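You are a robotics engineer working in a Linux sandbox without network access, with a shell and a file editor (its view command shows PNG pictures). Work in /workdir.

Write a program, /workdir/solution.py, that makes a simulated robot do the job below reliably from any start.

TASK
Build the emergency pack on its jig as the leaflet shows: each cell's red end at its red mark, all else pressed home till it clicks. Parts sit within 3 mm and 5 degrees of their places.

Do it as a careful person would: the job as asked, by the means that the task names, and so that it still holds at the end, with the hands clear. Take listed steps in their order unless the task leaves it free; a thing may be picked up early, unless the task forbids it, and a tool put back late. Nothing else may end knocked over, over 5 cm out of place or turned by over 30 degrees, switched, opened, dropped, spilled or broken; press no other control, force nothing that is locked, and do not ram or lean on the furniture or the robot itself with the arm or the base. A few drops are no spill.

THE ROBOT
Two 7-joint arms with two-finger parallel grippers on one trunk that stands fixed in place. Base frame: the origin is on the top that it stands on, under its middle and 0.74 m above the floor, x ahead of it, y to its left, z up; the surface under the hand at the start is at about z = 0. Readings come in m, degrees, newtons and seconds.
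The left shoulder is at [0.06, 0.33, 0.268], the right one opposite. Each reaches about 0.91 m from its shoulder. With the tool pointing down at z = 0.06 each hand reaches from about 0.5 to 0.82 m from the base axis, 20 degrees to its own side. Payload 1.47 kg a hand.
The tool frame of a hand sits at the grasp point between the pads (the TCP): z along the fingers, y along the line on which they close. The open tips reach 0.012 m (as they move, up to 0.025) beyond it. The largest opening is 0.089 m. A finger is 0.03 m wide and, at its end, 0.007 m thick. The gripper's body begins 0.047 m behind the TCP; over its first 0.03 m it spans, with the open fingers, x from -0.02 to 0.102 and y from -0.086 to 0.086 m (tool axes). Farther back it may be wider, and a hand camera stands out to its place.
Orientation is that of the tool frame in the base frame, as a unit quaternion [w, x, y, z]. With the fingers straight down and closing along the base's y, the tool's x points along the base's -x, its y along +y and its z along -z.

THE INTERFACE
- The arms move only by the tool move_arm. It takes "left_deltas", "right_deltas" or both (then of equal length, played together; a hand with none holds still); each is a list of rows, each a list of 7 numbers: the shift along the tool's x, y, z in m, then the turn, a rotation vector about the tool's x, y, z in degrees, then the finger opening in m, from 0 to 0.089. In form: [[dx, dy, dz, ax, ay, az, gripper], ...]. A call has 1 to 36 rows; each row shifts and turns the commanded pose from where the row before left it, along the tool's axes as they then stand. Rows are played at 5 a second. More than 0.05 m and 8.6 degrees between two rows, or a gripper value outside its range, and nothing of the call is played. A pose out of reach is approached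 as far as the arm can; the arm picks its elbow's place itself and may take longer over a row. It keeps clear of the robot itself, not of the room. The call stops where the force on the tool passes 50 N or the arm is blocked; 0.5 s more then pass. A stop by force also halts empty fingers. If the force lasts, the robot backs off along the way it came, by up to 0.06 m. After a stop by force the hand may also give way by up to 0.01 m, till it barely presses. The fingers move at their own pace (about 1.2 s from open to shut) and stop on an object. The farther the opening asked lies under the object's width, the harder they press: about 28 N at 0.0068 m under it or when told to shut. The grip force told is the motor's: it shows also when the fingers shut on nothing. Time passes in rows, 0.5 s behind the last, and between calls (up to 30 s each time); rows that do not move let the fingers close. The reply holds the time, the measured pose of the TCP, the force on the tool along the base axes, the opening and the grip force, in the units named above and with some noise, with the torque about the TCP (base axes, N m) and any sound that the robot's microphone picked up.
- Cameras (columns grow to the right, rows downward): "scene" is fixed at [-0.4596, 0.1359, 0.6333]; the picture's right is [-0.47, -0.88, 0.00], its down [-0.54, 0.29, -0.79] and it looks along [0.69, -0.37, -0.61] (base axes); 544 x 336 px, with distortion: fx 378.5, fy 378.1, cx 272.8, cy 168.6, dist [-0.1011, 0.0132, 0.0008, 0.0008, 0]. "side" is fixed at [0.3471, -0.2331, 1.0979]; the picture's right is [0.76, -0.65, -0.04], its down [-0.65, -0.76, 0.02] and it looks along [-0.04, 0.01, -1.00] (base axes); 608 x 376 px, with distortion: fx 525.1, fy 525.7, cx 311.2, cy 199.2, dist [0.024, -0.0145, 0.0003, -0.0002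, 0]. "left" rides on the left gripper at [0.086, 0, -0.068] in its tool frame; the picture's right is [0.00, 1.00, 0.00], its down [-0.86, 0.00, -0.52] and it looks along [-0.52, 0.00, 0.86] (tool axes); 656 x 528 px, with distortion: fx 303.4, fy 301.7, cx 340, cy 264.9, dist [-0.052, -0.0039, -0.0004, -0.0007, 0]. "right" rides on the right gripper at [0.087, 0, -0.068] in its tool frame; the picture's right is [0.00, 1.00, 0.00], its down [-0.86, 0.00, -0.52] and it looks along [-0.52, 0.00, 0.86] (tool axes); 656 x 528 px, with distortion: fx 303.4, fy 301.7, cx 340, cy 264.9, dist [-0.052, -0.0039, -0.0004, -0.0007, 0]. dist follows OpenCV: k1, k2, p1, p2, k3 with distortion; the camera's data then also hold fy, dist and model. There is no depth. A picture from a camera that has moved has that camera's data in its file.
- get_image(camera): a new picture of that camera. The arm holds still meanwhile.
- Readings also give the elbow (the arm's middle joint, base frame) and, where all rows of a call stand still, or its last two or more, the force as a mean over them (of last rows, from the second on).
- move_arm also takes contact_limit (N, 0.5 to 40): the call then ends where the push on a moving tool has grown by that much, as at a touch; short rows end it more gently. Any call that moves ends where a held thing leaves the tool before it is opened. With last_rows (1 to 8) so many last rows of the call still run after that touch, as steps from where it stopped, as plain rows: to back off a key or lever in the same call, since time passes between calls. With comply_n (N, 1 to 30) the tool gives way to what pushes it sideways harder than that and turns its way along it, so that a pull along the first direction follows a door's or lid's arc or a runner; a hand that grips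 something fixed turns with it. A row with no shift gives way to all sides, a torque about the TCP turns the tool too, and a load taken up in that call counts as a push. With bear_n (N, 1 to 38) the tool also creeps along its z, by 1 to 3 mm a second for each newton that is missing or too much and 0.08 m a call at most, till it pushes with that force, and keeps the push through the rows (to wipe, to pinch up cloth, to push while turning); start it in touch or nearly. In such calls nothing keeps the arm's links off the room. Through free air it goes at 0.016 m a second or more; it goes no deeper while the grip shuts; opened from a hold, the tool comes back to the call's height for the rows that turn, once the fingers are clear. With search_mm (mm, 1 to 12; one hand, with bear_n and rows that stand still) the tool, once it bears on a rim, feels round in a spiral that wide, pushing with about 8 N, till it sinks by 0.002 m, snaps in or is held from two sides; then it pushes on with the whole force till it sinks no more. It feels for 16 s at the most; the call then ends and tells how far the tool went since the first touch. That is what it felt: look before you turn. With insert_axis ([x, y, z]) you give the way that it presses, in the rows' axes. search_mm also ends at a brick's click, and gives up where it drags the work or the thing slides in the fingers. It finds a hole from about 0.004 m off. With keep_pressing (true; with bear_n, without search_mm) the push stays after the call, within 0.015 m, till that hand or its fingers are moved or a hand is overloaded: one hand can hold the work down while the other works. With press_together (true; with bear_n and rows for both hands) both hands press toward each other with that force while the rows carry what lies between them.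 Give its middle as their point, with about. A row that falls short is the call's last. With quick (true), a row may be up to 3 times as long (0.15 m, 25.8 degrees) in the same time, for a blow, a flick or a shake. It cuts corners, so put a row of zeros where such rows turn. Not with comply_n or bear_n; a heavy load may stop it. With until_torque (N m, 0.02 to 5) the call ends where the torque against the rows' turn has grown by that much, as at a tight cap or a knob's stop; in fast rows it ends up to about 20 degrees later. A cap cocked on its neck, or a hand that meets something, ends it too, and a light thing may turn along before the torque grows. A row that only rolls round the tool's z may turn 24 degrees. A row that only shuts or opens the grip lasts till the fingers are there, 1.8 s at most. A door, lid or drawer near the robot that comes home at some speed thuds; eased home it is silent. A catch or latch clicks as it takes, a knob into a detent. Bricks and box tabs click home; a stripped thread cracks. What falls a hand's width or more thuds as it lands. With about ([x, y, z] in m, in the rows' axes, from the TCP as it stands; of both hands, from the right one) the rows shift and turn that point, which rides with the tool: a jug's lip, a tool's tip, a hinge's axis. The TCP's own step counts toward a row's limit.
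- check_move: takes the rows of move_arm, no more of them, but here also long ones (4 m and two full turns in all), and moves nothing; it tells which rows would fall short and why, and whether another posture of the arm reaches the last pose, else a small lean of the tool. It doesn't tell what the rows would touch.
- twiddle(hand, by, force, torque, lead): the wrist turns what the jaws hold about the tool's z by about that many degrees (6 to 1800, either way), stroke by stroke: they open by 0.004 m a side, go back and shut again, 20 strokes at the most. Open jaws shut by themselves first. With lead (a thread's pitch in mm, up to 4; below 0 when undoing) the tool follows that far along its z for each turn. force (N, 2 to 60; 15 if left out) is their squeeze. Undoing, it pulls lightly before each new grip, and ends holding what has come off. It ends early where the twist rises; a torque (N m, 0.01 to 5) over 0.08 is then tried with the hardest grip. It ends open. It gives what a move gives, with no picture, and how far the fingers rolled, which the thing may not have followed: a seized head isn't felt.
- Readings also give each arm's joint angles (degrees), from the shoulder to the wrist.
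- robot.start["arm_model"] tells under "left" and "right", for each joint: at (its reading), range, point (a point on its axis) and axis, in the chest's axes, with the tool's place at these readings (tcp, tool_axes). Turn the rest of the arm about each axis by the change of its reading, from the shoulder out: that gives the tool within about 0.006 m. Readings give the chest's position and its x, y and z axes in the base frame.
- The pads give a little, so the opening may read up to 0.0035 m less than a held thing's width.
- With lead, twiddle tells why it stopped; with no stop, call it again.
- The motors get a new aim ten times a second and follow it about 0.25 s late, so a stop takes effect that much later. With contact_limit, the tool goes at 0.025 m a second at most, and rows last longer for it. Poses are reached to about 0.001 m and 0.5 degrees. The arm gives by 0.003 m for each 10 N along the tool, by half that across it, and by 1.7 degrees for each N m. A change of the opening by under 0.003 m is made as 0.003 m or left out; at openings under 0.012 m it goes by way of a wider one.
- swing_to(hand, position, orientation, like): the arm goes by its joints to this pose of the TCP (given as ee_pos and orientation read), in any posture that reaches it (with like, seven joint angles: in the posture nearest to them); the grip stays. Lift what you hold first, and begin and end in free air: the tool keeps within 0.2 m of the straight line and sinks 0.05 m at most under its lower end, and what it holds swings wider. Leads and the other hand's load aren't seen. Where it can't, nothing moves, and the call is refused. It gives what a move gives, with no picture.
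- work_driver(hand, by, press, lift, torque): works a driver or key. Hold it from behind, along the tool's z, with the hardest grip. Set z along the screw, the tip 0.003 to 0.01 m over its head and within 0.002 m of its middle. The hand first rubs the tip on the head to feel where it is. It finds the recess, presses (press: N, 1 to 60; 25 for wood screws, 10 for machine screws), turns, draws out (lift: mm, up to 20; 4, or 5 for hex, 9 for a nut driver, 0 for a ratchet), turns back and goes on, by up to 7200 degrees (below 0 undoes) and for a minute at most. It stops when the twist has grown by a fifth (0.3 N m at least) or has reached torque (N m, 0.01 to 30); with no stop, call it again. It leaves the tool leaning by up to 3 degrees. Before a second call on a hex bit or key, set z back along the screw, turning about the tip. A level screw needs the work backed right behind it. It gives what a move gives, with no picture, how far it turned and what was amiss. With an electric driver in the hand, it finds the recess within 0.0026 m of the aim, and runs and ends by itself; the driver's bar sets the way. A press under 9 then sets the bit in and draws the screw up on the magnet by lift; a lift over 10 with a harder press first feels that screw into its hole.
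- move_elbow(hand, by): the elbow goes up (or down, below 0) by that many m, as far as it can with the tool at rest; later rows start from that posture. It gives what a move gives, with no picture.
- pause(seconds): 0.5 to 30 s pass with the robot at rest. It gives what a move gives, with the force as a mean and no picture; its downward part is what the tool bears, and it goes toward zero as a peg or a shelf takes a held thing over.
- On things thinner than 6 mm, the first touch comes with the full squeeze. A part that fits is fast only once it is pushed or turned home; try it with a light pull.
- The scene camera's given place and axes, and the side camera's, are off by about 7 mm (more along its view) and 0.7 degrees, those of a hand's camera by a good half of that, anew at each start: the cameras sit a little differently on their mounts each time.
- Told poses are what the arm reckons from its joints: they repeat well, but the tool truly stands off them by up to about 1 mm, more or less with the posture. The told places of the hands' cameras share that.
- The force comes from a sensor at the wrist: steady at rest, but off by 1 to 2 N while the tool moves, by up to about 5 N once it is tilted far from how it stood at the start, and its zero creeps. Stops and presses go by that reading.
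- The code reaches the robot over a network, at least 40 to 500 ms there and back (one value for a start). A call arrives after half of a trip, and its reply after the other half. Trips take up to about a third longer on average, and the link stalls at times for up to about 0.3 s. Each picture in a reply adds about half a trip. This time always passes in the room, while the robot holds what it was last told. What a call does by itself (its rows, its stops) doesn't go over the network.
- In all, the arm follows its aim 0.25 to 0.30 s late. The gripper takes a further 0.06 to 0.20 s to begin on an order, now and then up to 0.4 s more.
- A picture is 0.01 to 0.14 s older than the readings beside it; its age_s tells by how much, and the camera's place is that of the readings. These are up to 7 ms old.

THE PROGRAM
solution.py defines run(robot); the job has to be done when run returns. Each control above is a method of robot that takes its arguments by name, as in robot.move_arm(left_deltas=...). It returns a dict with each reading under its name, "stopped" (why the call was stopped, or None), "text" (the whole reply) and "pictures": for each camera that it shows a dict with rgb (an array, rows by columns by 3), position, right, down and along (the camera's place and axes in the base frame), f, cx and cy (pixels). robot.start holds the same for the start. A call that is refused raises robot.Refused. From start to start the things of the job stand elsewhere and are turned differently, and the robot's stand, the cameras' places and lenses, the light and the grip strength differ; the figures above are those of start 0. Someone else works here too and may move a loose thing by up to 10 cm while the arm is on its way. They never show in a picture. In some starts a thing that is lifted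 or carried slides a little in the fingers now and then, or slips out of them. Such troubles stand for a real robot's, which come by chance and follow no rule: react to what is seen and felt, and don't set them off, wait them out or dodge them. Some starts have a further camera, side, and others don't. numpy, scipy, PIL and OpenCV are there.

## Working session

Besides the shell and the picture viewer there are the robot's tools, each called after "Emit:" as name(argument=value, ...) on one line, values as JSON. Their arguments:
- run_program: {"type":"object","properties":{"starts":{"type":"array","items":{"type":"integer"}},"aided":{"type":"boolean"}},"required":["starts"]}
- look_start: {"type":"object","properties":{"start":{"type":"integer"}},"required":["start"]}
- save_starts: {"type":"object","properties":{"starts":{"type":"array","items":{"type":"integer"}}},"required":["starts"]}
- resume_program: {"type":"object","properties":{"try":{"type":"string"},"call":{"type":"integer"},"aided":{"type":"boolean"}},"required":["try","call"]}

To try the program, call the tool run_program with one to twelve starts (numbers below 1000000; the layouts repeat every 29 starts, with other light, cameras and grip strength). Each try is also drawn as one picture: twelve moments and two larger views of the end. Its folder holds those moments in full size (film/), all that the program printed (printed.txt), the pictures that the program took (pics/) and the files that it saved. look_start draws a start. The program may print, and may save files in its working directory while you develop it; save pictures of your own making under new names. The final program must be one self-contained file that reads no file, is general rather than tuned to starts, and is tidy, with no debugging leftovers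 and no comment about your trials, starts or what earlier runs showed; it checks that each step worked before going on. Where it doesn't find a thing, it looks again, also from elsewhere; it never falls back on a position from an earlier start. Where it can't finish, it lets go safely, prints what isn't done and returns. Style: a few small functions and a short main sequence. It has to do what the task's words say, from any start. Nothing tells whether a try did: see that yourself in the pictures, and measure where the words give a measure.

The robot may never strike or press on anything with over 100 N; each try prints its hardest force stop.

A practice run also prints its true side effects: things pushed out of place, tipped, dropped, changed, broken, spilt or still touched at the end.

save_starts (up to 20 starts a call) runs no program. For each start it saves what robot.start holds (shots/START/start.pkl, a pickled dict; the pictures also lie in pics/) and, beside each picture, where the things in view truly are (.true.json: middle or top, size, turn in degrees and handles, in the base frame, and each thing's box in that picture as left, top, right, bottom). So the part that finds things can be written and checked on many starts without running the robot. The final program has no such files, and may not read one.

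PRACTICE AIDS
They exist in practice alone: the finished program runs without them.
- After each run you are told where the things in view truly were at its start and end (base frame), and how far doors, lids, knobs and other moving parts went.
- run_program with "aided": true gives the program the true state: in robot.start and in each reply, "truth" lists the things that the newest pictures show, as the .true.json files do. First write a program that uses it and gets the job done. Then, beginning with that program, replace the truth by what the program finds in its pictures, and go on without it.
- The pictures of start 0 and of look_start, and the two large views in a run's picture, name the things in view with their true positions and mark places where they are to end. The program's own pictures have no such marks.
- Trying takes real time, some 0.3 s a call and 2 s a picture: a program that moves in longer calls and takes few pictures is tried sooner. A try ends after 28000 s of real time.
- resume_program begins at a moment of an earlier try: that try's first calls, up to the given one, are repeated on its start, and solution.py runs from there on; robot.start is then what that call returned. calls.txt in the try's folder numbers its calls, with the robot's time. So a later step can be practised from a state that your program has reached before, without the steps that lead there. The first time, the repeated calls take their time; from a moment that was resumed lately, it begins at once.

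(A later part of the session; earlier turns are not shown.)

```bash
cd /workdir && cat src/a_geom.py src/d_arm.py src/f_plan.py
```

```text
"""Builds the emergency pack on its jig, in the order of the leaflet.

Every part is found and measured with the hand cameras against a model of its shape. A part that lies
on its side or out of good reach is first stood up or moved to a free spot. It is then taken from
above, lined up with its seat in one picture, pressed till it clicks and looked at once more.
Poses are 4 x 4 matrices in the base frame, in metres; the shapes of the parts are in millimetres.
"""
import collections
import contextlib
import functools
import itertools

import cv2
import numpy as np
from scipy.spatial import ConvexHull
from scipy.spatial.transform import Rotation

MM = 1e-3


class Trouble(Exception):
    """A step did not work out."""


# ---------------------------------------------------------------- poses

def shift(x=0., y=0., z=0.):
    T = np.eye(4)
    T[:3, 3] = x, y, z
    return T


def turn(x=0., y=0., z=0.):
    """The rotation by a rotation vector in degrees."""
    T = np.eye(4)
    T[:3, :3] = cv2.Rodrigues(np.radians([x, y, z]))[0]
    return T


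def inverse(T):
    return np.linalg.inv(T)


def moved(T, points):
    return np.asarray(points) @ T[:3, :3].T + T[:3, 3]


def rotation_vector(T):
    return Rotation.from_matrix(T[:3, :3]).as_rotvec(degrees=True)


def gap(A, B):
    """How far two poses are apart: metres and degrees."""
    D = inverse(A) @ B
    return np.linalg.norm(D[:3, 3]), np.linalg.norm(rotation_vector(D))


def heading(v):
    return np.degrees(np.arctan2(v[1], v[0]))


def down(yaw=0., pitch=0.):
    """The tool pointing down, its camera facing along yaw; pitch swings the fingers that way."""
    return turn(z=yaw) @ turn(y=180 - pitch)


def raised(T, height):
    return shift(z=height) @ T


def spun(T, point, x=0., y=0., yaw=0.):
    """A pose turned about the upright through a point, and shifted along the bench."""
    return shift(point[0] + x, point[1] + y) @ turn(z=yaw) @ shift(-point[0], -point[1]) @ T


def nudge(x):
    """A small change of pose: millimetres and degrees."""
    return shift(*np.multiply(x[:3], MM)) @ turn(*x[3:6])


# ---------------------------------------------------------------- the arms

OPEN = .089
SLACK = .012  # how much wider than a part the fingers are opened


class Arm:
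    """One arm with its gripper and camera. While it holds a thing, held is that thing's pose in the tool frame."""

    def __init__(self, robot, name, bench):
        self.robot, self.name, self.bench = robot, name, bench
        self.chain = Chain(robot.start['arm_model'][name], np.array(robot.start['chest position']))
        self.opening, self.rest, self.correction = OPEN, None, np.eye(4)
        self.load = self.held = self.holding = None
        self.trail, self.refused = [], []
        self.read(robot.start)
        self.aim = self.pose
        self.mount = inverse(self.pose) @ Picture(robot.start['pictures'][name]).told

    def read(self, reply):
        w, x, y, z = reply[self.name + '_orientation']
        self.pose = shift(*reply[self.name + '_ee_pos'])
        self.pose[:3, :3] = Rotation.from_quat([x, y, z, w]).as_matrix()
        self.q = np.radians(reply[self.name + '_joint angles'])
        self.width, self.squeeze = reply[self.name + '_opening'], reply[self.name + '_grasp_force']
        self.force = np.array(reply[self.name + '_ft_force'])  #dev
        self.bench.clicked |= any(sound in str(reply.get('heard')) for sound in ('snap', 'click'))
        return reply

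    def check_load(self):
        if self.load and (self.width < self.holding[0] - 4 * MM or self.squeeze < .2 * self.holding[1]):
            thing, self.load = self.load, None
            thing.pose, thing.stray = self.pose @ self.held, True
            thing.pose[2, 3] = .01
            self.bench.loose.append(thing)
            raise Trouble(f'the {thing.kind.name} slipped out of the fingers')

    def above(self, tool):
        return self.pose[2, 3] - tool[2, 3]

    @property
    def other(self):
        return next(arm for arm in self.bench.arms if arm is not self)

    @property
    def parked(self):
        return abs(self.q - self.rest).max() < .3

    def picture(self):
        picture = Picture(self.robot.get_image(camera=self.name)['pictures'][self.name], self.correction)
        self.pose = picture.told @ inverse(self.mount)
        self.bench.dress(picture, self)
        log_picture(self, picture)  #dev
        return picture

    def balls(self, q, opening, points=np.zeros((0, 3))):
        """The hand, with further points in its frame, and the links as balls in the base frame, for each posture."""
        T, places, axes = self.chain.forward(q)
        hand = np.r_[hand_balls(opening), np.c_[points, np.zeros(len(points))]]
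        centres = hand[:, :3] @ T[:, :3, :3].transpose(0, 2, 1) + T[:, None, :3, 3]
        hand = np.concatenate([centres, np.broadcast_to(hand[:, 3:], centres.shape[:2] + (1,))], 2)
        return hand, arm_balls(places, axes)

    def blocks(self, q):
        """The arm in a posture as obstacles."""
        balls = np.concatenate(self.balls(q, self.opening), 1)[0]
        return [block(shift(*ball[:3]), (0, 0, 0), ball[3] + .022) for ball in balls if ball[3] > .014]

    def obstacles(self):
        return [CLUTTER, *self.bench.fixed, *self.other.blocks(self.other.q), *[t.block() for t in self.bench.things]]

    def room(self, q, blocks, opening, points=np.zeros((0, 3))):
        """The clearance of postures from obstacles and from the arm's own upper part; links need less than the hand."""
        hand, links = self.balls(q, opening, points)
        own = np.linalg.norm(hand[:, :, None, :3] - links[:, None, :5, :3], axis=3) - hand[:, :, 3:] - .05
        return np.min([own.min((1, 2)), clearance(hand, blocks), 2.5 * clearance(links[:, 4:], blocks, .016)], 0)

    def costs(self, poses, opening, things, lift=0., margin=0.):
        """Postures this high over tool poses, and how awkward each pose is: infinitely, if it cannot be taken.

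        After failures the costs are shuffled a little, so that the next attempt goes another way.
        """
        low, ok = self.chain.solve(poses)
        q, cost = low.copy(), np.full(len(low), np.inf)
        if lift and ok.any():
            q[ok], ok[ok.copy()] = self.chain.solve(raised(np.asarray(poses)[ok], lift), low[ok])
        if ok.any():
            blocks = self.bench.fixed + self.other.blocks(self.other.rest)
            fixed = np.min([self.room(each[ok], blocks, opening) for each in ([low, q] if lift else [q])], 0)
            pieces = [piece for thing in things for piece in thing.pieces()]
            near = np.min([self.room(low[ok], pieces, width) for width in (opening, max(0, opening - SLACK))], 0)
            tight = 1.5 * np.maximum(0, 1 - fixed / .04) ** 2 + 2.5 * np.maximum(0, 1 - near / .005) ** 2
            free = (fixed > .006) & (np.minimum(near, self.room(low[ok], [TOP], opening)) > margin)
            cost[ok] = np.where(free, self.chain.strain(low[ok]) + tight, np.inf)
        for posture in self.refused:
            cost += 5 * (abs(q - posture)[:, :6].max(1) < .2)
        luck = np.random.default_rng(self.bench.failures).random(len(q)) * min(self.bench.failures, 3) / 2
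        return q, cost + luck + .3 * self.parked

    def waypoints(self, ends):
        """Postures for a swing to go by: with the hand drawn back from either end, then folded ones at random."""
        for q, T in zip(ends, self.chain.forward(ends)[0]):
            outward = np.r_[T[:2, 3] - self.chain.foot, .1]
            ways = np.array([(0, 0, 1), -T[:3, 2], outward / np.linalg.norm(outward)])
            postures, ok = self.chain.solve([shift(*way * far) @ T for far in (.05, .12) for way in ways], q)
            yield from postures[ok]
        random = np.random.default_rng(self.bench.failures)
        for spread in np.linspace(0, 1, 100):
            q = ends[0] + (ends[1] - ends[0]) * random.choice([0, 1, random.random()], 7)
            shoulder, elbow = np.radians([-15, 125]) + spread * random.uniform(-.6, .6, 2)
            yield np.array([np.clip(q[0] + q[2] + spread * random.uniform(-.9, .9), -3, 3), shoulder, 0, elbow, 0,
                            np.pi - elbow - shoulder, q[6]])

    def route(self, goal):
        """Postures that lead to the goal posture through free air, if need be back the way the arm came; or None."""
        return self.search(goal, []) or self.trail and self.search(goal, self.trail[:-13:-1]) or None

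    def search(self, goal, back):
        """Grows paths from the goal and from here, given the postures of a way back, until two of them meet."""
        blocks = self.obstacles()
        points = moved(self.held, self.load.kind.shape.frame(count=7)) if self.load else np.zeros((0, 3))
        ends = np.array([self.q, goal])
        least = self.room(ends, blocks, self.opening, points) - .003

        def advance(a, b):
            q = np.linspace(a, b, int(abs(b - a).max() / .06) + 2)
            wanted = np.minimum(.025, (least + .015 * abs(q[:, None] - ends).max(2)).min(1))
            free = self.room(q, blocks, self.opening, points) > wanted
            return b if free.all() else q[max(0, free.argmin() - 3)]

        def grow(tree, q):
            path = min(tree, key=lambda path: np.linalg.norm((path[-1] - q)[:6]) + .05 * len(path))
            path = [*path, advance(path[-1], q)]
            if abs(path[-1] - path[-2]).max() > .05:
                tree.append(path)
            return path

        def shortened(path):
            skip = next((i for i in range(len(path) - 1, 1, -1) if advance(path[0], path[i]) is path[i]), 1)
            return [path[skip], *shortened(path[skip:])] if len(path) > 1 else []

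        trees = [[ends[0], *back[:count]] for count in range(len(back) + 1)], [[ends[1]]]
        for q in itertools.chain([goal], self.waypoints(ends)):
            for side in (1, -1):
                path = grow(trees[::side][0], q)
                rest = grow(trees[::side][1], path[-1])
                if rest[-1] is path[-1]:
                    return shortened((path + rest[-2::-1])[::side])
        return None

    def swing(self, goal):
        """Goes by the joints to a posture, once the other arm is out of the way."""
        if goal is not self.rest:
            self.other.park()
        path = self.route(goal)
        if path is None:
            raise Trouble(f'the {self.name} arm has no free way')
        for station in path:
            self.trail.append(self.q)
            for q in np.linspace(self.q, station, int(abs(station - self.q)[0] / 1.1) + 2)[1:]:
                if abs(q - self.q).max() > .002:
                    self.swing_once(q)

    def swing_once(self, q):
        T = self.chain.forward(q)[0][0]
        x, y, z, w = Rotation.from_matrix(T[:3, :3]).as_quat().tolist()
        try:
            reply = self.read(self.robot.swing_to(hand=self.name, position=T[:3, 3].tolist(), orientation=[w, x, y, z],
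                                                  like=np.degrees(q).tolist()))
        except self.robot.Refused as refusal:
            log('REFUSED', refusal, np.degrees(self.q), np.degrees(q))  #dev
            if abs(q - self.q).max() < .25:
                self.refused.append(q)
                raise Trouble(f'the {self.name} arm was refused: {refusal}')
            self.swing_once((self.q + q) / 2)
            return self.swing_once(q)
        self.aim = self.pose if reply['stopped'] else T
        log_swing(self, q, reply)  #dev
        self.check_load()
        if reply['stopped']:
            raise Trouble(f'the {self.name} arm was stopped: {reply["stopped"]}')

    def park(self):
        if not self.parked:
            self.swing(self.rest)

    def play(self, rows, **options):
        reply = self.read(self.robot.move_arm(**{self.name + '_deltas': rows}, **options))
        for row in rows:
            self.aim = self.aim @ shift(*row[:3]) @ turn(*row[3:6])
        log_move(self, rows, options, reply)  #dev
        if reply['stopped'] or 'bear_n' in options:
            self.aim = self.pose
        self.check_load()
        return reply

    def line(self, goal, step=.015, **options):
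        """Goes straight to a pose, in rows of about this length."""
        far, angle = gap(self.aim, goal)
        count = min(36, int(max(far / step, angle / 4)) + 1)
        twist = rotation_vector(inverse(self.aim) @ goal) / count
        way = (goal[:3, 3] - self.aim[:3, 3]) / count
        return self.play([[*((self.aim @ turn(*twist * i))[:3, :3].T @ way).tolist(), *twist.tolist(), self.opening]
                          for i in range(count)], **options)

    def rise(self, height, **options):
        return self.line(raised(self.aim, height), **options)

    def stay(self, rows=1, **options):
        return self.play([[0, 0, 0, 0, 0, 0, self.opening]] * rows, **options)

    def bear(self, force, rows=8, **options):
        """Presses straight down with a force, giving way sideways."""
        axis = -self.pose[2, :3]
        return self.play([[*(axis * .05 * MM).tolist(), 0, 0, 0, self.opening]] * rows, bear_n=force, comply_n=2,
                         insert_axis=axis.tolist(), **options)

    def grip(self, opening):
        if opening != self.opening:
            self.opening = float(opening)
            self.stay()

    def prepare_grip(self, opening):
        """Sets the opening of the empty hand, after drawing it back if the fingers have no room for that."""
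        if opening != self.opening:
            blocks, widths = self.obstacles(), np.linspace(self.opening, opening, 4)
            for q in itertools.chain([self.q], self.waypoints([self.q, self.q])):
                if min(self.room(q, blocks, width)[0] for width in widths) > .005:
                    self.swing(q)
                    break
            self.grip(opening)


# ---------------------------------------------------------------- planning how to take and put a part

LIFT = .036
AWKWARD = 3.5  # the cost above which it pays to move a part to a better place first
TIP_FROM, TIP_TO = 15, -64  # the pitch of the hand in taking a part that lies on its side, and in standing it up

Plan = collections.namedtuple('Plan', 'purpose cost arm pose grasp width goal')


def pinch(point, yaw, pitch, floor, width, back=0.):
    """The tool with its fingertips over a point, or back from it toward the camera, their lowest corner at floor."""
    tips = shift(point[0], point[1], floor + .0143 * abs(np.sin(np.radians(pitch)))) @ turn(z=yaw) @ shift(x=-back)
    return tips @ down(0, pitch) @ shift(z=-tip_reach(width))


def span(thing, yaw):
    """How wide a thing is for fingers whose camera faces along yaw."""
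    return np.ptp(moved(turn(z=-yaw), thing.corners)[:, 1])


def best_grasps(purpose, bench, thing, tools, width, extra=0., twins=(np.eye(4),)):
    """For each arm that can take a thing with one of these tool poses, given for each of its twins, the best way."""
    others = [other for other in bench.things if other is not thing]
    for arm in bench.arms:
        cost = arm.costs(tools, width + SLACK, others, LIFT)[1] + (extra(arm) if callable(extra) else extra)
        if cost.min() < np.inf:
            pose = thing.pose @ twins[cost.argmin() * len(twins) // len(tools)]
            yield Plan(purpose, cost.min(), arm, pose, inverse(pose) @ tools[cost.argmin()], width, None)


def seating_plans(bench, thing, seat):
    """Ways to take an upright thing so that the same hold brings it into its seat."""
    kind = thing.kind
    pitches, offsets = ((0, -12, 12, -28, 28), (0, -.04, .04, -.08, .08)) if kind is CASE else ((0, -12, 12), [0])
    ways = np.array(list(itertools.product((0, 180), pitches, offsets)))
    grasps = np.array([pinch(kind.hold + (along, 0, 0), kind.facing + side, pitch, kind.hold[2], kind.width)
                       for side, pitch, along in ways])

    def at_seat(arm):
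        cost = arm.costs(seat @ grasps, kind.width + SLACK, [], LIFT)[1] + abs(ways[:, 1:]) @ (1 / 8, 12)
        return np.concatenate([cost + 2 * abs(twin[2, 0]) for twin in kind.twins])

    tools = np.concatenate([thing.pose @ twin @ grasps for twin in kind.twins])
    return best_grasps('seat', bench, thing, tools, kind.width, at_seat, kind.twins)


def tipping_plans(bench, thing):
    """Ways to take a small thing by the corners of the pads, so that a quarter turn brings its top further up."""
    top, floor = thing.pose[:3, 2], 1.3 * MM if thing.kind.small else thing.middle[2]
    for way in [top] if abs(top[2]) < .7 else [side * thing.pose[:3, axis] for axis in (0, 1) for side in (-1, 1)]:
        yaw = heading(-way)
        back = .0165 - span(thing, yaw + 90) / 2
        tools = [pinch(thing.middle, yaw, TIP_FROM, floor, span(thing, yaw), back)]
        yield from best_grasps('tip', bench, thing, tools, span(thing, yaw))


def moving_plans(bench, thing):
    """Ways to take a thing just to put it elsewhere: the hand may lean far, and be askew or off its middle."""
    kind, corners = thing.kind, thing.corners
    floor = moved(thing.pose, kind.hold)[2] + 3.5 * MM * (kind is BOARD)
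    floor = max(corners[:, 2].min(), 0) + 1.5 * MM if kind.small else floor
    level = heading(thing.pose[:3, np.argmin(abs(thing.pose[2, :2]))])
    choices = (range(-40, 41, 20), range(-2, 3), (0, 3.5, 7)) if thing.stray else (range(-60, 41, 10), range(-1, 2), [0])
    ways = np.array(list(itertools.product((0, 180), *choices)))
    for skew in range(0, 180, 18):
        frame = turn(z=level + skew)
        solid = moved(inverse(frame), corners[corners[:, 2] > floor])
        middle, (length, width, _) = (solid.min(0) + solid.max(0)) / 2, np.ptp(solid, axis=0)
        if width + SLACK < OPEN:
            stride = .04 if length > .1 else .005
            tools = [pinch(moved(frame, middle + (along * stride, 0, 0)), level + skew + side, pitch, floor + higher * MM,
                           width, -np.clip(.3 * pitch, -9, 9) * MM) for side, pitch, along, higher in ways]
            askew = abs(np.sin(np.radians(2 * skew))) * (len(kind.twins) < 12)
            yield from best_grasps('move', bench, thing, tools, width, abs(ways[:, 1:]) @ (1 / 40, .6, .25) + 1.5 * askew)


def next_plans(bench, thing, seat):
    return sorted(seating_plans(bench, thing, seat) if thing.upright else tipping_plans(bench, thing),
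                  key=lambda plan: plan.cost)


def with_goal(bench, thing, seat, plan, limit):
    """The plan with a free spot to put the thing on, from which the next step costs less than limit; or None."""
    tool, tipping = thing.pose @ plan.grasp, plan.purpose == 'tip'
    pitch = TIP_TO - TIP_FROM if tipping else 0
    posed = resting(thing.kind.shape, tool @ turn(y=-pitch) @ inverse(plan.grasp))[0]
    ended = resting(thing.kind.shape, tool @ turn(y=90 * tipping) @ inverse(plan.grasp))[0]
    others = [other for other in bench.things if other is not thing]
    hand = hand_balls(plan.width + SLACK)
    hand = moved(posed @ plan.grasp, hand[moved(posed @ plan.grasp, hand[:, :3])[:, 2] - hand[:, 3] < .035, :3])
    random, squares = np.random.default_rng(bench.failures), bench.squares.reshape(-1, 3)
    squares = squares[abs(np.linalg.norm(squares[:, :2] - plan.arm.chain.foot, axis=1) - .48) < .24]
    spots = planar(*squares[random.integers(len(squares), size=4000), :2].T, random.uniform(0, 360, 4000))
    room = np.minimum(bench.openness(spots, moved(posed, thing.kind.shape.frame()), thing) - .02,
                      bench.openness(spots, hand, thing) - .012)
    places = spots[:, :3, 3]
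    dislike = sum(np.linalg.norm(places - end, axis=1) for end in (thing.middle, bench.jig.middle))
    dislike += 4 * (.15 - clearance(balls_at(places + (0, 0, .1)), bench.tall, .15)) + 8 * np.maximum(0, .15 - places[:, 0])
    keep = np.flatnonzero(room > 0)[np.argsort((dislike + (.6 + bench.failures) * random.random(len(spots)))[room > 0])[:200]]
    if not len(keep):
        return None
    cost = plan.arm.costs(spots[keep] @ posed @ plan.grasp, plan.width + SLACK, others, LIFT)[1]
    cost += 1.5 * dislike[keep] + np.maximum(0, 1 - room[keep] / .03)
    plans = []
    for rank, i in enumerate(np.argsort(cost)[:80]):
        if cost[i] < np.inf and not (plans and (rank > 12 or cost[i] > min(plan.cost for plan in plans) - .5)):
            then = [step.cost for step in next_plans(bench, Thing(thing.kind, spots[keep[i]] @ ended), seat)]
            plans += [plan._replace(cost=cost[i] + c, goal=spots[keep[i]] @ posed) for c in then[:1] if c < limit]
    return min(plans, key=lambda plan: plan.cost, default=None)


def choose_plan(bench, thing, seat):
    """How to go on with a thing: to its seat, upright, or to a better place."""
    direct = [] if thing.stray and thing.kind.small and not thing.sure else next_plans(bench, thing, seat)

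    def options():
        yield from (plan for plan in direct if plan.cost < AWKWARD)
        moves = sorted(moving_plans(bench, thing), key=lambda plan: plan.cost)
        yield from sorted(direct + [plan._replace(cost=plan.cost + 1) for plan in moves[:6]], key=lambda plan: plan.cost)

    limit = direct[0].cost - .7 if thing.upright and direct else np.inf
    for plan in options():
        plan = plan if plan.purpose == 'seat' else with_goal(bench, thing, seat, plan, limit)
        if plan:
            return plan
    bench.explore(bench.jig.middle)
    raise Trouble(f'no way was found to take the {thing.kind.name}')
```

```bash
cd /workdir && cat src/e_bench.py src/b3_parts.py
```

```text
# ---------------------------------------------------------------- the bench

BENCH = np.array([.64, .43])  # half sizes; the jig is in the middle, partitions stand beyond its +x and +y
SQUARE = .01


def viewpoints(target, distance, pitches):
    """Tool poses all round a target that have it in the free middle of the hand camera's picture."""
    aim = np.array([.0865, 0, -.068]) + distance * np.array([-.36, 0, .93])
    return np.array([shift(*target) @ down(yaw, pitch) @ shift(*-aim) for yaw in range(0, 360, 20) for pitch in pitches])


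class Bench:
    """What is known of the bench: the jig, the leaflet, the parts, and which squares have been seen, and seen bare."""

    def __init__(self, robot):
        self.robot, self.clicked = robot, False
        self.arms = [Arm(robot, name, self) for name in ('left', 'right')]
        self.stand = stand_blocks([arm.chain.foot for arm in self.arms])
        self.jig = self.leaflet = None
        self.loose, self.seated, self.failures = [], [], 0
        self.grid = np.stack(np.meshgrid(*[np.arange(SQUARE / 2 - half, half, SQUARE) for half in BENCH], [0]), -1)[:, :, 0]
        self.seen, self.bare = np.zeros((2, *self.grid.shape[:2]), bool)

    @property
    def things(self):
        return [self.jig, *self.seated, *self.loose]

    @property
    def wanted(self):
        return [kind for kind in KINDS if any(kind is step.kind for step in STEPS[len(self.seated):])]

    def parent(self, step):
        return next(thing for thing in (self.jig, *self.seated) if thing.kind is step.parent)

    def seat(self, step):
        return self.parent(step).pose @ step.seat

    @property
    def squares(self):
        return moved(self.jig.pose, self.grid)

    def under(self, blocks, margin):
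        """Which squares lie within a margin of these obstacles."""
        return clearance(balls_at(self.squares), blocks).reshape(self.bare.shape) < margin

    def footprint(self, thing):
        """The squares that become bare when a thing is taken away; a cell leaves its rack behind."""
        return self.under([] if thing.kind is CELL else [thing.block()], .015)

    @property
    def tall(self):
        """What stands up from the bench: the robot's stand and the leaflet with its prop."""
        if self.leaflet is None:
            return self.stand
        sheet, foot = self.leaflet.pose, self.leaflet.pose @ inverse(LEAN)
        return self.stand + [block(sheet @ shift(0, .153, -.038), (.215, .153, .035)),
                             block(sheet @ shift(0, .19, -.035), (.21, .115, .035), .012),
                             block(foot @ shift(0, .155, .09), (.21, .04, .09), .012)]

    @property
    def fixed(self):
        return self.tall + [block(self.jig.pose @ shift(x=BENCH[0] + 1), (1, 5, 5), .01),
                            block(self.jig.pose @ shift(y=BENCH[1] + 1), (5, 1, 5), .01)]

    def dress(self, picture, taker=None):
        """Tells a picture what is in view, and hides the robot, the leaflet and the room in it."""
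        if taker:
            tool = inverse(taker.mount @ taker.correction)
            picture.riders = {Thing(hand_kind(round(taker.width / MM)), taker.pose): tool}
            if taker.load:
                picture.riders[taker.load] = tool @ taker.held
        picture.scene = [self.leaflet, self.jig, *self.seated] if self.leaflet else []
        blocks = [*self.tall]
        for arm in self.arms:
            links = arm.balls(arm.q, arm.opening)[1][0]
            blocks += [block(shift(*b[:3]), (0, 0, 0), b[3]) for b in links] if arm is taker else arm.blocks(arm.q)

        def covered(rays):
            mask = blocked(picture.eye, rays, blocks) | (rays[:, 2] > -.1)
            for thing, local in picture.riders.items():
                mask |= thing.kind.shape.hit(local, rays @ picture.camera[:3, :3])[1] >= 0
            if self.leaflet:
                ground = picture.eye - rays * picture.eye[2] / np.minimum(rays[:, 2:], -.1)
                mask |= (abs(moved(inverse(self.jig.pose), ground)[:, :2]) > BENCH - .01).any(1)
            return mask

        picture.hide(covered)

    def find_jig(self):
        """Finds the jig, and the leaflet behind it, which tells the jig's ends apart."""
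        shots = self.robot.start['pictures']
        for attempt in range(5):
            pictures = [Picture(data) for data in shots.values()]
            for name, picture in zip(shots, pictures):
                self.dress(picture, next((arm for arm in self.arms if arm.name == name), None))
            jigs = [jig for picture in pictures for jig in candidates(picture, JIG, []) if jig.score > .6]
            if jigs:
                self.jig = max(jigs, key=lambda jig: jig.score - .2 * jig.distance)
                if self.find_leaflet(pictures):
                    return
            for arm in self.arms:
                arm.line(raised(arm.pose, .02) @ turn(z=-35 * np.sign(arm.q[6]) * arm.chain.sense), contact_limit=8)
            shots = {name: self.robot.get_image(camera=name)['pictures'][name] for name in shots}
        raise Trouble('the jig and the leaflet were not found')

    def find_leaflet(self, pictures):
        sheet = np.random.default_rng(0).uniform((-.26, -.05, 0), (.26, .355, 0), (400, 3))
        on_it = np.where((abs(sheet - LEAFLET.shape.middle) < LEAFLET.shape.size / 2)[:, :2].all(1), 1, -1)
        paper = np.zeros(len(COLOURS))
        paper[[CODE['grey'], CODE['bench'], CODE['wall']]] = .5, -1, -1

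        def rate(poses):
            points = (poses @ LEAN)[:, None, :3, 3] + sheet @ (poses @ LEAN)[:, :3, :3].transpose(0, 2, 1)
            return sum(paper[picture.colour_at(picture.project(points))] @ on_it for picture in pictures) / len(sheet)

        behind = planar(*np.meshgrid(np.arange(-.2, .21, .03), np.arange(.05, .28, .025), (-8, 0, 8)))
        sides = [self.jig.pose, self.jig.pose @ turn(z=180)]
        (pose, score), side = max(((climb(rate, side @ behind, .02, 5), side) for side in sides), key=lambda s: s[0][1])
        log('leaflet', score, [float(round(climb(rate, side @ behind, .02)[1], 2)) for side in sides])  #dev
        if score > .3:
            leaflet = Thing(LEAFLET, pose @ LEAN)
            leaflet.pose = settle(leaflet, pictures, (8, 5), (5, 5, 0, 0, 0, 2))[0]
            self.jig.pose, self.leaflet = side, leaflet
        return self.leaflet is not None

    def make_room(self):
        """Folds each arm into a posture, turned away from the work, in which it waits."""
        for arm in self.arms:
            q = np.radians([(yaw, shoulder, 0, elbow, 0, 180 - shoulder - elbow, 0) for yaw in range(-90, 86, 5)
                            for shoulder, elbow in ((-22, 108), (-22, 90), (-8, 75))])
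            hands = arm.chain.forward(q)[0][:, :2, 3]
            work, mate = (np.linalg.norm(hands - spot, axis=1) for spot in (self.jig.pose[:2, 3], arm.other.chain.foot))
            worth = np.minimum(work, .55) + np.minimum(mate, .8) - .05 * abs(q[:, 0] - q[work.argmin(), 0]) + .1 * q[:, 3]
            arm.rest = q[np.argmax(worth + 50 * arm.room(q, self.fixed, OPEN))]
        with contextlib.suppress(Trouble):
            self.arms[1].park()
        for arm in self.arms:
            arm.park()

    def look(self, target, distance, arms=None, pitches=(25, 0, -20), wish=lambda sights: 0):
        """Takes a hand camera to where it sees the target; wish is the cost of each direction from the target."""
        for farther, leans in (((1, 1.35), pitches), ((1, 1.5, 2.2), (40, 20, -10, -35, -50, -60))):
            poses = np.concatenate([viewpoints(target, distance * factor, leans) for factor in farther])
            for arm, posture in self.best_views(target, poses, distance, arms or self.arms, wish)[:4]:
                with contextlib.suppress(Trouble):
                    arm.prepare_grip(OPEN)
                    arm.swing(posture)
                    return arm, arm.picture()
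        raise Trouble('no camera can get a view of the place')

    def best_views(self, target, poses, distance, arms, wish):
        """The arms and postures that take these tool poses with a free sight of the target, the best first."""
        sights = poses[:, :3, :3] @ self.arms[0].mount[:3, 3] + poses[:, :3, 3] - target
        lines = target + sights[:, None] * np.linspace(.1, 1, 10)[:, None]
        hidden = clearance(np.concatenate([lines, 0 * lines[..., :1]], 2), self.tall) < 0
        lengths = np.linalg.norm(sights, axis=1)
        options = []
        for arm in arms:
            q, cost = arm.costs(poses, OPEN, self.things, margin=.01)
            cost += wish(sights / lengths[:, None]) + 3 * (lengths / distance - 1) + 9 * hidden
            cost += .12 * abs(q - arm.q).max(1)
            options += [(c, arm, posture) for c, posture in zip(cost, q) if c < 9]
        return [option[1:] for option in sorted(options, key=lambda option: option[0])]

    def calibrate(self):
        """Finds how the hand cameras sit on their mounts, and the jig's exact place, from views all round the jig."""
        views = []
        for index, arm in enumerate(self.arms):
            for along, way, pitch in ((-.09, 90, -10), (.09, 90, 20), (.03, 180, 0), (0, 270, 20), (-.03, 0, 10)):
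                side = self.jig.pose[:3, :3] @ turn(z=way)[:3, 0]
                with contextlib.suppress(Trouble):
                    views.append((index, self.look(moved(self.jig.pose, (along, 0, 0)), .23, [arm], (pitch, 0, 35),
                                                   lambda sights: 2 - 4 * sights @ side)[1]))
        pictures = [picture for _, picture in views]
        if len(pictures) < 3:
            raise Trouble('the hand cameras could not get round the jig')
        self.jig.pose = settle(self.jig, pictures, (40, 30, 20), (20, 20, 0, 0, 0, 4))[0]

        def sights(x):
            return [inverse(picture.told @ nudge(x[6 + 6 * index:])) @ self.jig.pose @ nudge(x) for index, picture in views]

        x, support = adjust([(picture, self.jig) for picture in pictures], sights,
                            (5, 5, 0, 0, 0, 2, *2 * (4, 4, 4, .5, .5, .5)), (16, 10, 5, 3, 2))
        log('calibrated', x, support)  #dev
        if support < .4:
            raise Trouble('the cameras could not be checked against the jig')
        self.jig.pose = self.jig.pose @ nudge(x)
        for index, picture in views:
            self.arms[index].correction = nudge(x[6 + 6 * index:])
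            picture.camera = picture.told @ self.arms[index].correction
        pose, support = settle(self.leaflet, pictures, (30, 20, 10, 4), (15, 15, 0, 0, 0, 4))
        log('leaflet', inverse(self.leaflet.pose @ inverse(LEAN)) @ pose[:, 3] * 1e3, support)  #dev
        if support > .25:
            self.leaflet.pose = pose
        for picture in pictures:
            self.update(picture)

    def update(self, picture):
        """Takes in the loose parts that a picture shows, and forgets those that it shows to be gone."""
        squares = self.squares
        colours = picture.colour_at(picture.project(squares))
        near = np.linalg.norm(squares - picture.eye, axis=2) < .5
        self.seen |= near & (colours != CODE['hidden'])
        self.bare |= near & (colours == CODE['bench'])
        for thing in list(self.loose):
            colours = picture.colour_at(picture.project(moved(thing.pose, thing.kind.shape.skin[0])))
            if np.mean(colours == CODE['bench']) > .7 and np.linalg.norm(thing.middle - picture.eye) < .4:
                self.loose.remove(thing)
        for thing in detect(picture, self.wanted, [self.jig, *self.seated]):
            rivals = [other for other in self.loose if overlap(thing, other)]
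            if thing.merit > .2 and all(thing.merit > other.merit for other in rivals):
                self.loose = [other for other in self.loose if other not in rivals] + [thing]
        log_things(self)  #dev

    def explore(self, near):
        """Looks at a stretch of the bench near a point that has not been seen yet, if there is one."""
        squares = self.squares
        feet = np.min([np.linalg.norm(squares[..., :2] - arm.chain.foot, axis=2) for arm in self.arms], 0)
        unseen = ~self.seen & (feet < .9) & ~self.under(self.tall, .015) & (abs(self.grid[..., :2]) < BENCH - .02).all(2)
        unseen &= ~self.under([block(self.leaflet.pose @ inverse(LEAN) @ shift(y=.5), (.23, .45, 1))], 0)
        worth = cv2.blur(unseen.astype(float), (21, 21)) * unseen
        if worth.max() < .02:
            return False
        target = squares[np.unravel_index(np.argmax(worth * np.exp(-np.linalg.norm(squares - near, axis=2) / .15)), feet.shape)]
        self.seen |= np.linalg.norm(squares - target, axis=2) < .04
        with contextlib.suppress(Trouble):
            self.update(self.look(target, .3, pitches=(10, -5, -20))[1])
        return True

    def openness(self, spots, points, thing):
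        """How far the points, taken to each of the spots, stay from anything but bare bench and this thing."""
        free = self.bare | self.footprint(thing)
        free &= ~self.under([other.block() for other in self.things if other is not thing] + self.tall, .006)
        distance = (cv2.distanceTransform(np.pad(free, 1).astype(np.uint8), cv2.DIST_L2, 5) - .5) * SQUARE
        local = inverse(self.jig.pose) @ spots
        places = points @ local[:, :2, :3].transpose(0, 2, 1) + local[:, None, :2, 3]
        return sample(distance, (places + BENCH) / SQUARE + .5).min(1)

    def suspects(self, kind):
        """The loose things that may be of a kind, the likeliest first; small ones are easily mistaken from afar."""
        return sorted((thing for thing in self.loose if thing.kind is kind or kind.small and thing.kind.small
                       and not thing.sure and FAMILY[thing.kind.mark] == FAMILY[kind.mark]),
                      key=lambda thing: -thing.score - (thing.kind is kind) - thing.sure - 3 * thing.stray)

    def survey(self):
        """Looks over the bench until there is something for each step."""
        for _ in range(10):
            alikes = [(kind.small and FAMILY[kind.mark]) or kind.name for kind, _, _ in STEPS]
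            found = [(t.kind.small and FAMILY[t.kind.mark]) or t.kind.name for t in self.loose if t.score > .65]
            if all(found.count(key) >= alikes.count(key) for key in alikes) or not self.explore(self.jig.middle):
                return

    def close_look(self, thing):
        """A picture of a thing from near by; of a small one aslant, so that its sides show."""
        others = [other.block() for other in self.things if other is not thing]

        def wish(sights):
            screened = clearance(balls_at(thing.middle + .015 * sights), others) < .012
            return thing.kind.small * (5 * np.maximum(0, sights[:, 2] - .7) + 2 * screened)

        return self.look(thing.middle, .09 + .4 * thing.kind.shape.size.max(), pitches=(25, 5, -20), wish=wish)[1]

    def examine(self, thing):
        """Looks closely at a thing until it is clear what it is and how it lies; None if it is not there."""
        expected, picture = thing, self.close_look(thing)
        self.update(picture)
        near = [other for other in self.suspects(thing.kind) if np.linalg.norm(other.middle - thing.middle) < .02]
        if not near:
            return None
        thing, pictures = near[0], [picture]
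        if thing.kind.small:
            kinds = [kind for kind in self.wanted if kind.small and FAMILY[kind.mark] == FAMILY[thing.kind.mark]]
            while True:
                best, second, *_ = guesses = identify(kinds, pictures, thing.middle, expected)
                log_guesses(guesses)  #dev
                if best.score > second.score + .15 or len(pictures) == 3:
                    break
                pictures.append(self.look(best.middle, .1, wish=lambda sights: 3 - 4 * np.max(
                    [-sights @ guess.pose[:3, 2] for guess in (best, second)], 0))[1])
            thing.kind, thing.pose = best.kind, best.pose
        thing.sure = True
        return thing

    def look_round(self, place, distance):
        """Three pictures of a place from different sides."""
        pictures, sides = [], []
        for _ in range(3):
            pictures.append(self.look(place, distance, wish=lambda sights: sum(3 * (sights @ s) ** 4 for s in sides))[1])
            sides.append((pictures[-1].eye - place) / np.linalg.norm(pictures[-1].eye - place))
        return pictures

    def rummage(self, step, place):
        """Looks for a part near a place, however it may lie; returns it if it is astray on or against other things."""
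        for second in (False, True):
            pictures = self.look_round(place, .14 + .3 * step.kind.shape.size.max())
            for picture in pictures:
                picture.scene += [other for other in self.loose if other.score > .7]
            thing = locate(step.kind, pictures, self.seat(step))
            if thing is None:
                for picture in pictures:
                    self.update(picture)
                return None
            others = [other.block() for other in (self.leaflet, *self.things) if other.score > .6]
            thing.stray = (clearance(balls_at(moved(thing.pose, step.kind.shape.frame())), others).min() < 8 * MM
                           or thing.corners[:, 2].min() > 5 * MM or not step.kind.small and thing.pose[2, 2] < .995)
            if second or not thing.stray or np.linalg.norm((thing.middle - place)[:2]) < .035:
                self.loose.append(thing)
                return thing if thing.stray else None
            place = thing.middle

    def follow_up(self, step, suspect, thorough):
        """The part that a suspect turns out to be, or None."""
        self.loose.remove(suspect)
        with contextlib.suppress(Trouble):
            thing = None if suspect.stray or thorough else self.examine(suspect)
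            if thing is None and (suspect.stray or suspect.score > .8 and suspect.kind is step.kind):
                return self.rummage(step, suspect.middle)
            return thing
        return None

    def find(self, step):
        """The loose part for a step, freshly examined."""
        last, rounds = self.jig.middle, 0
        for looks in range(40):
            thing = next(iter(self.suspects(step.kind)), None)
            if thing:
                last = last if looks else thing.middle
                thing = self.follow_up(step, thing, not looks and self.failures % 4 == 3)
            elif not rounds or not self.explore(last):
                if rounds == 2:
                    break
                thing = self.rummage(step, self.jig.middle) if rounds else None
                self.seen[:], rounds = False, rounds + 1
            if thing and thing.kind is step.kind:
                return thing
        raise Trouble(f'no {step.kind.name} was found')


# ---------------------------------------------------------------- the parts and their places

def resting(shape, *turns):
    """The poses in which a shape lies on the bench after these turns, its middle over the origin."""
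    poses = [shift(*-moved(T, shape.middle)) @ T for T in turns]
    return [raised(T, -moved(T, shape.corners)[:, 2].min()) for T in poses]


class Kind:
    """A kind of thing. It is recognised by its mark colour, and looks the same after its twin turns.

    It is held over the point hold (x, y, lowest fingertip height), across width, with the camera facing along
    facing. It first meets its seat entry millimetres above it, and is past all rims below the height inside.
    A push fit clicks, the others drop in. One that is let go above its seat is then pressed on its top.
    socket is the size of the hole in its bottom.
    """

    def __init__(self, name, mark, pieces, hold=(0, 0, 0), facing=0, width=0, entry=0, clicks=False, twins=(0,),
                 socket=None):
        self.name, self.mark, self.shape, self.socket = name, CODE[mark], Shape(*pieces), socket
        self.hold, self.facing, self.width, self.entry = np.multiply(hold, MM), facing, width * MM, entry * MM
        self.clicks, self.twins = clicks, [turn(z=angle) for angle in twins]
        self.inside = max(2.2, entry - 1.5 if clicks else .45 * entry) * MM
        self.small, self.let_go = self.shape.size.max() < .025, 0.
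        falls = [turn(x=90), turn(y=90), turn(x=180)] if self.small else []
        self.rests = resting(self.shape, turn(), *falls)


def brick(name, colour, size, socket, hold, facing, *marks):
    body = box(colour, about(0, size[0]), about(0, size[1]), (0, size[2]), .7)
    return Kind(name, colour, [body, *marks], hold, facing, size[0 if facing else 1], 6.4, True, (0, 180), socket)


def knob(name, colour, stem):
    pieces = [drum(colour, 0, 0, (7.3, 3), (7.9, 3.8), (7.9, 11.7), (5.8, 13.8)), drum(colour, 0, 0, (stem, 0), (stem, 3))]
    return Kind(name, colour, pieces, (0, 0, 4.5), 0, 16, 3.4, True, range(0, 360, 30))


def hood(colour, half, closed):
    """The walls of the lid and of the cover, closed at one end."""
    return [box(colour, (-half, half), (-28.9, 28.9), (27.5, 29.9)),
            box(colour, (closed * (half - 2.5), closed * half), (-28.9, 28.9), (0, 29.9)),
            *[box(colour, (-half, half), (side * 26.5, side * 28.9), (0, 29.9)) for side in (-1, 1)]]


BAYS = ((34.25, 1), (68.5, -1), (102.75, 1))
JIG = Kind('jig', 'grey', [patch('grey', (-159.5, 159.5), (-49.5, 49.5), 8.7),
                           *[drum('yellow', x, 10, (3, 10), (3, 16.2), (1.2, 19.6)) for x in (-135, 135)]])
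JIG.rests = [np.eye(4)]
LEAFLET = Kind('leaflet', 'grey', [patch('white', (-210, 210), (3, 305), 0)])
LEAN = turn(x=60)
CASE = Kind('case', 'red', [
    box('white', (-128, 128), (-29, 29), (0, 3.7)), box('white', (-142, 142), (1, 19), (0, 3.6)),
    *[box('white', (-125, 125), (23 * side, 26 * side), (1, 10.7)) for side in (-1, 1)],
    *[box('white', (122 * side, 125 * side), (-26, 26), (1, 10.7)) for side in (-1, 1)],
    *[box('white', about(x + side, 2.5), (-16, 16), (1, 16)) for x, _ in BAYS for side in (-13.25, 13.25)],
    *[box('white', about(-111, 5.6), about(y, 9.6), (1, 10.3)) for y in (-11.75, 11.75)],
    *[patch('red', about(x, 16), about(14.8 * side, 10.2), 3.7) for x, side in BAYS]], (10, 0, 5), 0, 52, 9.6)
BOARD = Kind('board', 'yellow', [
    box('olive', (-53, 53), (-22, 22), (0, 1.6)),
    patch('orange', about(-42, 15.3), about(11.2, 20.4), 1.6), box('black', about(-42, 5.6), about(11.2, 11), (1, 7.6)),
    patch('lime', about(-42, 15.3), about(-11.2, 20.4), 1.6), box('black', about(-42, 5.6), about(-11.2, 8), (1, 7.6)),
    patch('blue', about(-5, 18.2), about(10.5, 18.4), 1.6), box('black', about(-5, 9.6), about(10.5, 8.3), (1, 7.6)),
    patch('red', about(-5, 20.2), about(-13, 13.1), 1.6), box('black', about(-5, 11), about(-13, 3.9), (1, 7.6)),
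    *[box('yellow', (20, 38), (2.5 * side, 10 * side), (1.6, 18.5), .8) for side in (-1, 1)],
    box('black', (19.8, 38.2), (-3.45, 3.45), (1.6, 18.8)),
    *[drum('black', 46, y, (3.7, 1.6), (3.7, 10.4)) for y in (-4, -14)]], (25, 0, 8), 0, 20, 6.5)
FUSE = brick('fuse', 'red', (19, 11, 16), (11.5, 4.5), (0, 0, 6), 0, patch('white', (-4.5, 4.5), (-1.6, 1.6), 16))
RELAY = brick('relay', 'blue', (17, 16, 16.7), (10, 9), (0, 9.5, 6), 90, patch('white', (-5.5, 5.5), (-4, 4), 16.7))
GREEN = brick('green terminal', 'lime', (13, 16, 16), (6, 8.5), (0, 2, 6), 90,
              *[spot('metal', 0, y, 2, 16) for y in (-4, 4)])
ORANGE = brick('orange terminal', 'orange', (13, 19, 16), (6, 11.5), (0, 4, 6), 90,
               *[spot('metal', 0, y, 2, 16) for y in (-6, 0, 6)])
CORD = brick('cord grip', 'black', (12, 18, 17), (6, 10), (0, 4, 10.5), 90)
CORD.let_go = 3.2 * MM  # any lower, the terminals leave the fingers no room to open
CELL = Kind('cell', 'yellow', [(colour, points[:, [1, 2, 0]] + (0, 0, 11.5)) for colour, points in (
    drum('yellow', 0, 0, (10.2, -21.2), (11.45, -20), (11.45, 11)), spot('metal', 0, 0, 5, 21.2),
    drum('red', 0, 0, (11.45, 11), (11.45, 20), (10.2, 21.2)))], (0, 0, 9), 0, 43, 13)
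CELL.twins = [shift(z=.0115) @ turn(y=angle) @ shift(z=-.0115) for angle in (0, -15, 15, -30, 30)]
CELL.rests = [raised(CELL.rests[0], 3.5 * MM), CELL.rests[0]]
LID = Kind('lid', 'green', [*hood('white', 96, 1), patch('green', (-10, 90), (-23, 23), 29.9),
                            *[spot(colour, x, 0, 10.5, 29.9) for colour, x in (('red', -70), ('green', -35))],
                            *[spot('white', x, 0, 8.3, 29.95) for x in (-70, -35)]], (5, 0, 10), 0, 58, 7, True)
COVER = Kind('cover', 'yellow', [*hood('grey', 30, -1), ('yellow', np.array([
    (x, y, z) for x, y in ((-14.1, -11.9), (14.1, -11.9), (0, 13.8)) for z in (29.9, 29.95)]))], (0, 0, 10), 0, 58, 7, True)
LENS, BUTTON = knob('lens', 'green', 3.5), knob('button', 'red', 4.5)


Step = collections.namedtuple('Step', 'kind parent seat')


def step(kind, parent, x, y, z, yaw=0):
    return Step(kind, parent, shift(x * MM, y * MM, z * MM) @ turn(z=yaw))


# The leaflet's steps: each part, what it goes on, and where. On the jig, x runs from the terminals to the cells.
STEPS = [step(CASE, JIG, 0, 0, 10), step(BOARD, CASE, -42, 0, 6),
         step(FUSE, BOARD, -5, -13, 1.6), step(RELAY, BOARD, -5, 10.5, 1.6),
         step(GREEN, BOARD, -42, -11.2, 1.6, 180), step(ORANGE, BOARD, -42, 11.2, 1.6),
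         step(CORD, CASE, -111, -11.75, 4, 180), step(CORD, CASE, -111, 11.75, 4),
         *[step(CELL, CASE, x, 0, 3.7, 90 - 90 * side) for x, side in BAYS],
         step(LID, CASE, 32, 0, 3.7), step(COVER, CASE, -98, 0, 3.7),
         step(LENS, LID, -35, 0, 26.5), step(BUTTON, LID, -70, 0, 26.5)]
KINDS = sorted({step.kind.name: step.kind for step in STEPS}.values(), key=lambda kind: -kind.shape.size.max())


class Thing:
    """A thing where it was last seen, from how far, and how well it matched. A stray one may lie on other things."""

    def __init__(self, kind, pose, distance=0., score=1.):
        self.kind, self.pose, self.distance, self.score = kind, pose, distance, score
        self.sure = self.stray = False

    @property
    def middle(self):
        return moved(self.pose, self.kind.shape.middle)

    @property
    def corners(self):
        return moved(self.pose, self.kind.shape.corners)

    @property
    def upright(self):
        return self.pose[2, 2] > .8

    @property
    def merit(self):
        return self.score - self.distance + .3 * self.sure + .3 * (not self.kind.small)

    def block(self):
        return block(self.pose @ shift(*self.kind.shape.middle), self.kind.shape.size / 2)

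    def pieces(self):
        """The thing as obstacles, piece by piece."""
        bounds = [(hull.min_bound, hull.max_bound) for hull in self.kind.shape.hulls]
        return [block(self.pose @ shift(*(low + high) / 2), (high - low) / 2) for low, high in bounds]
```

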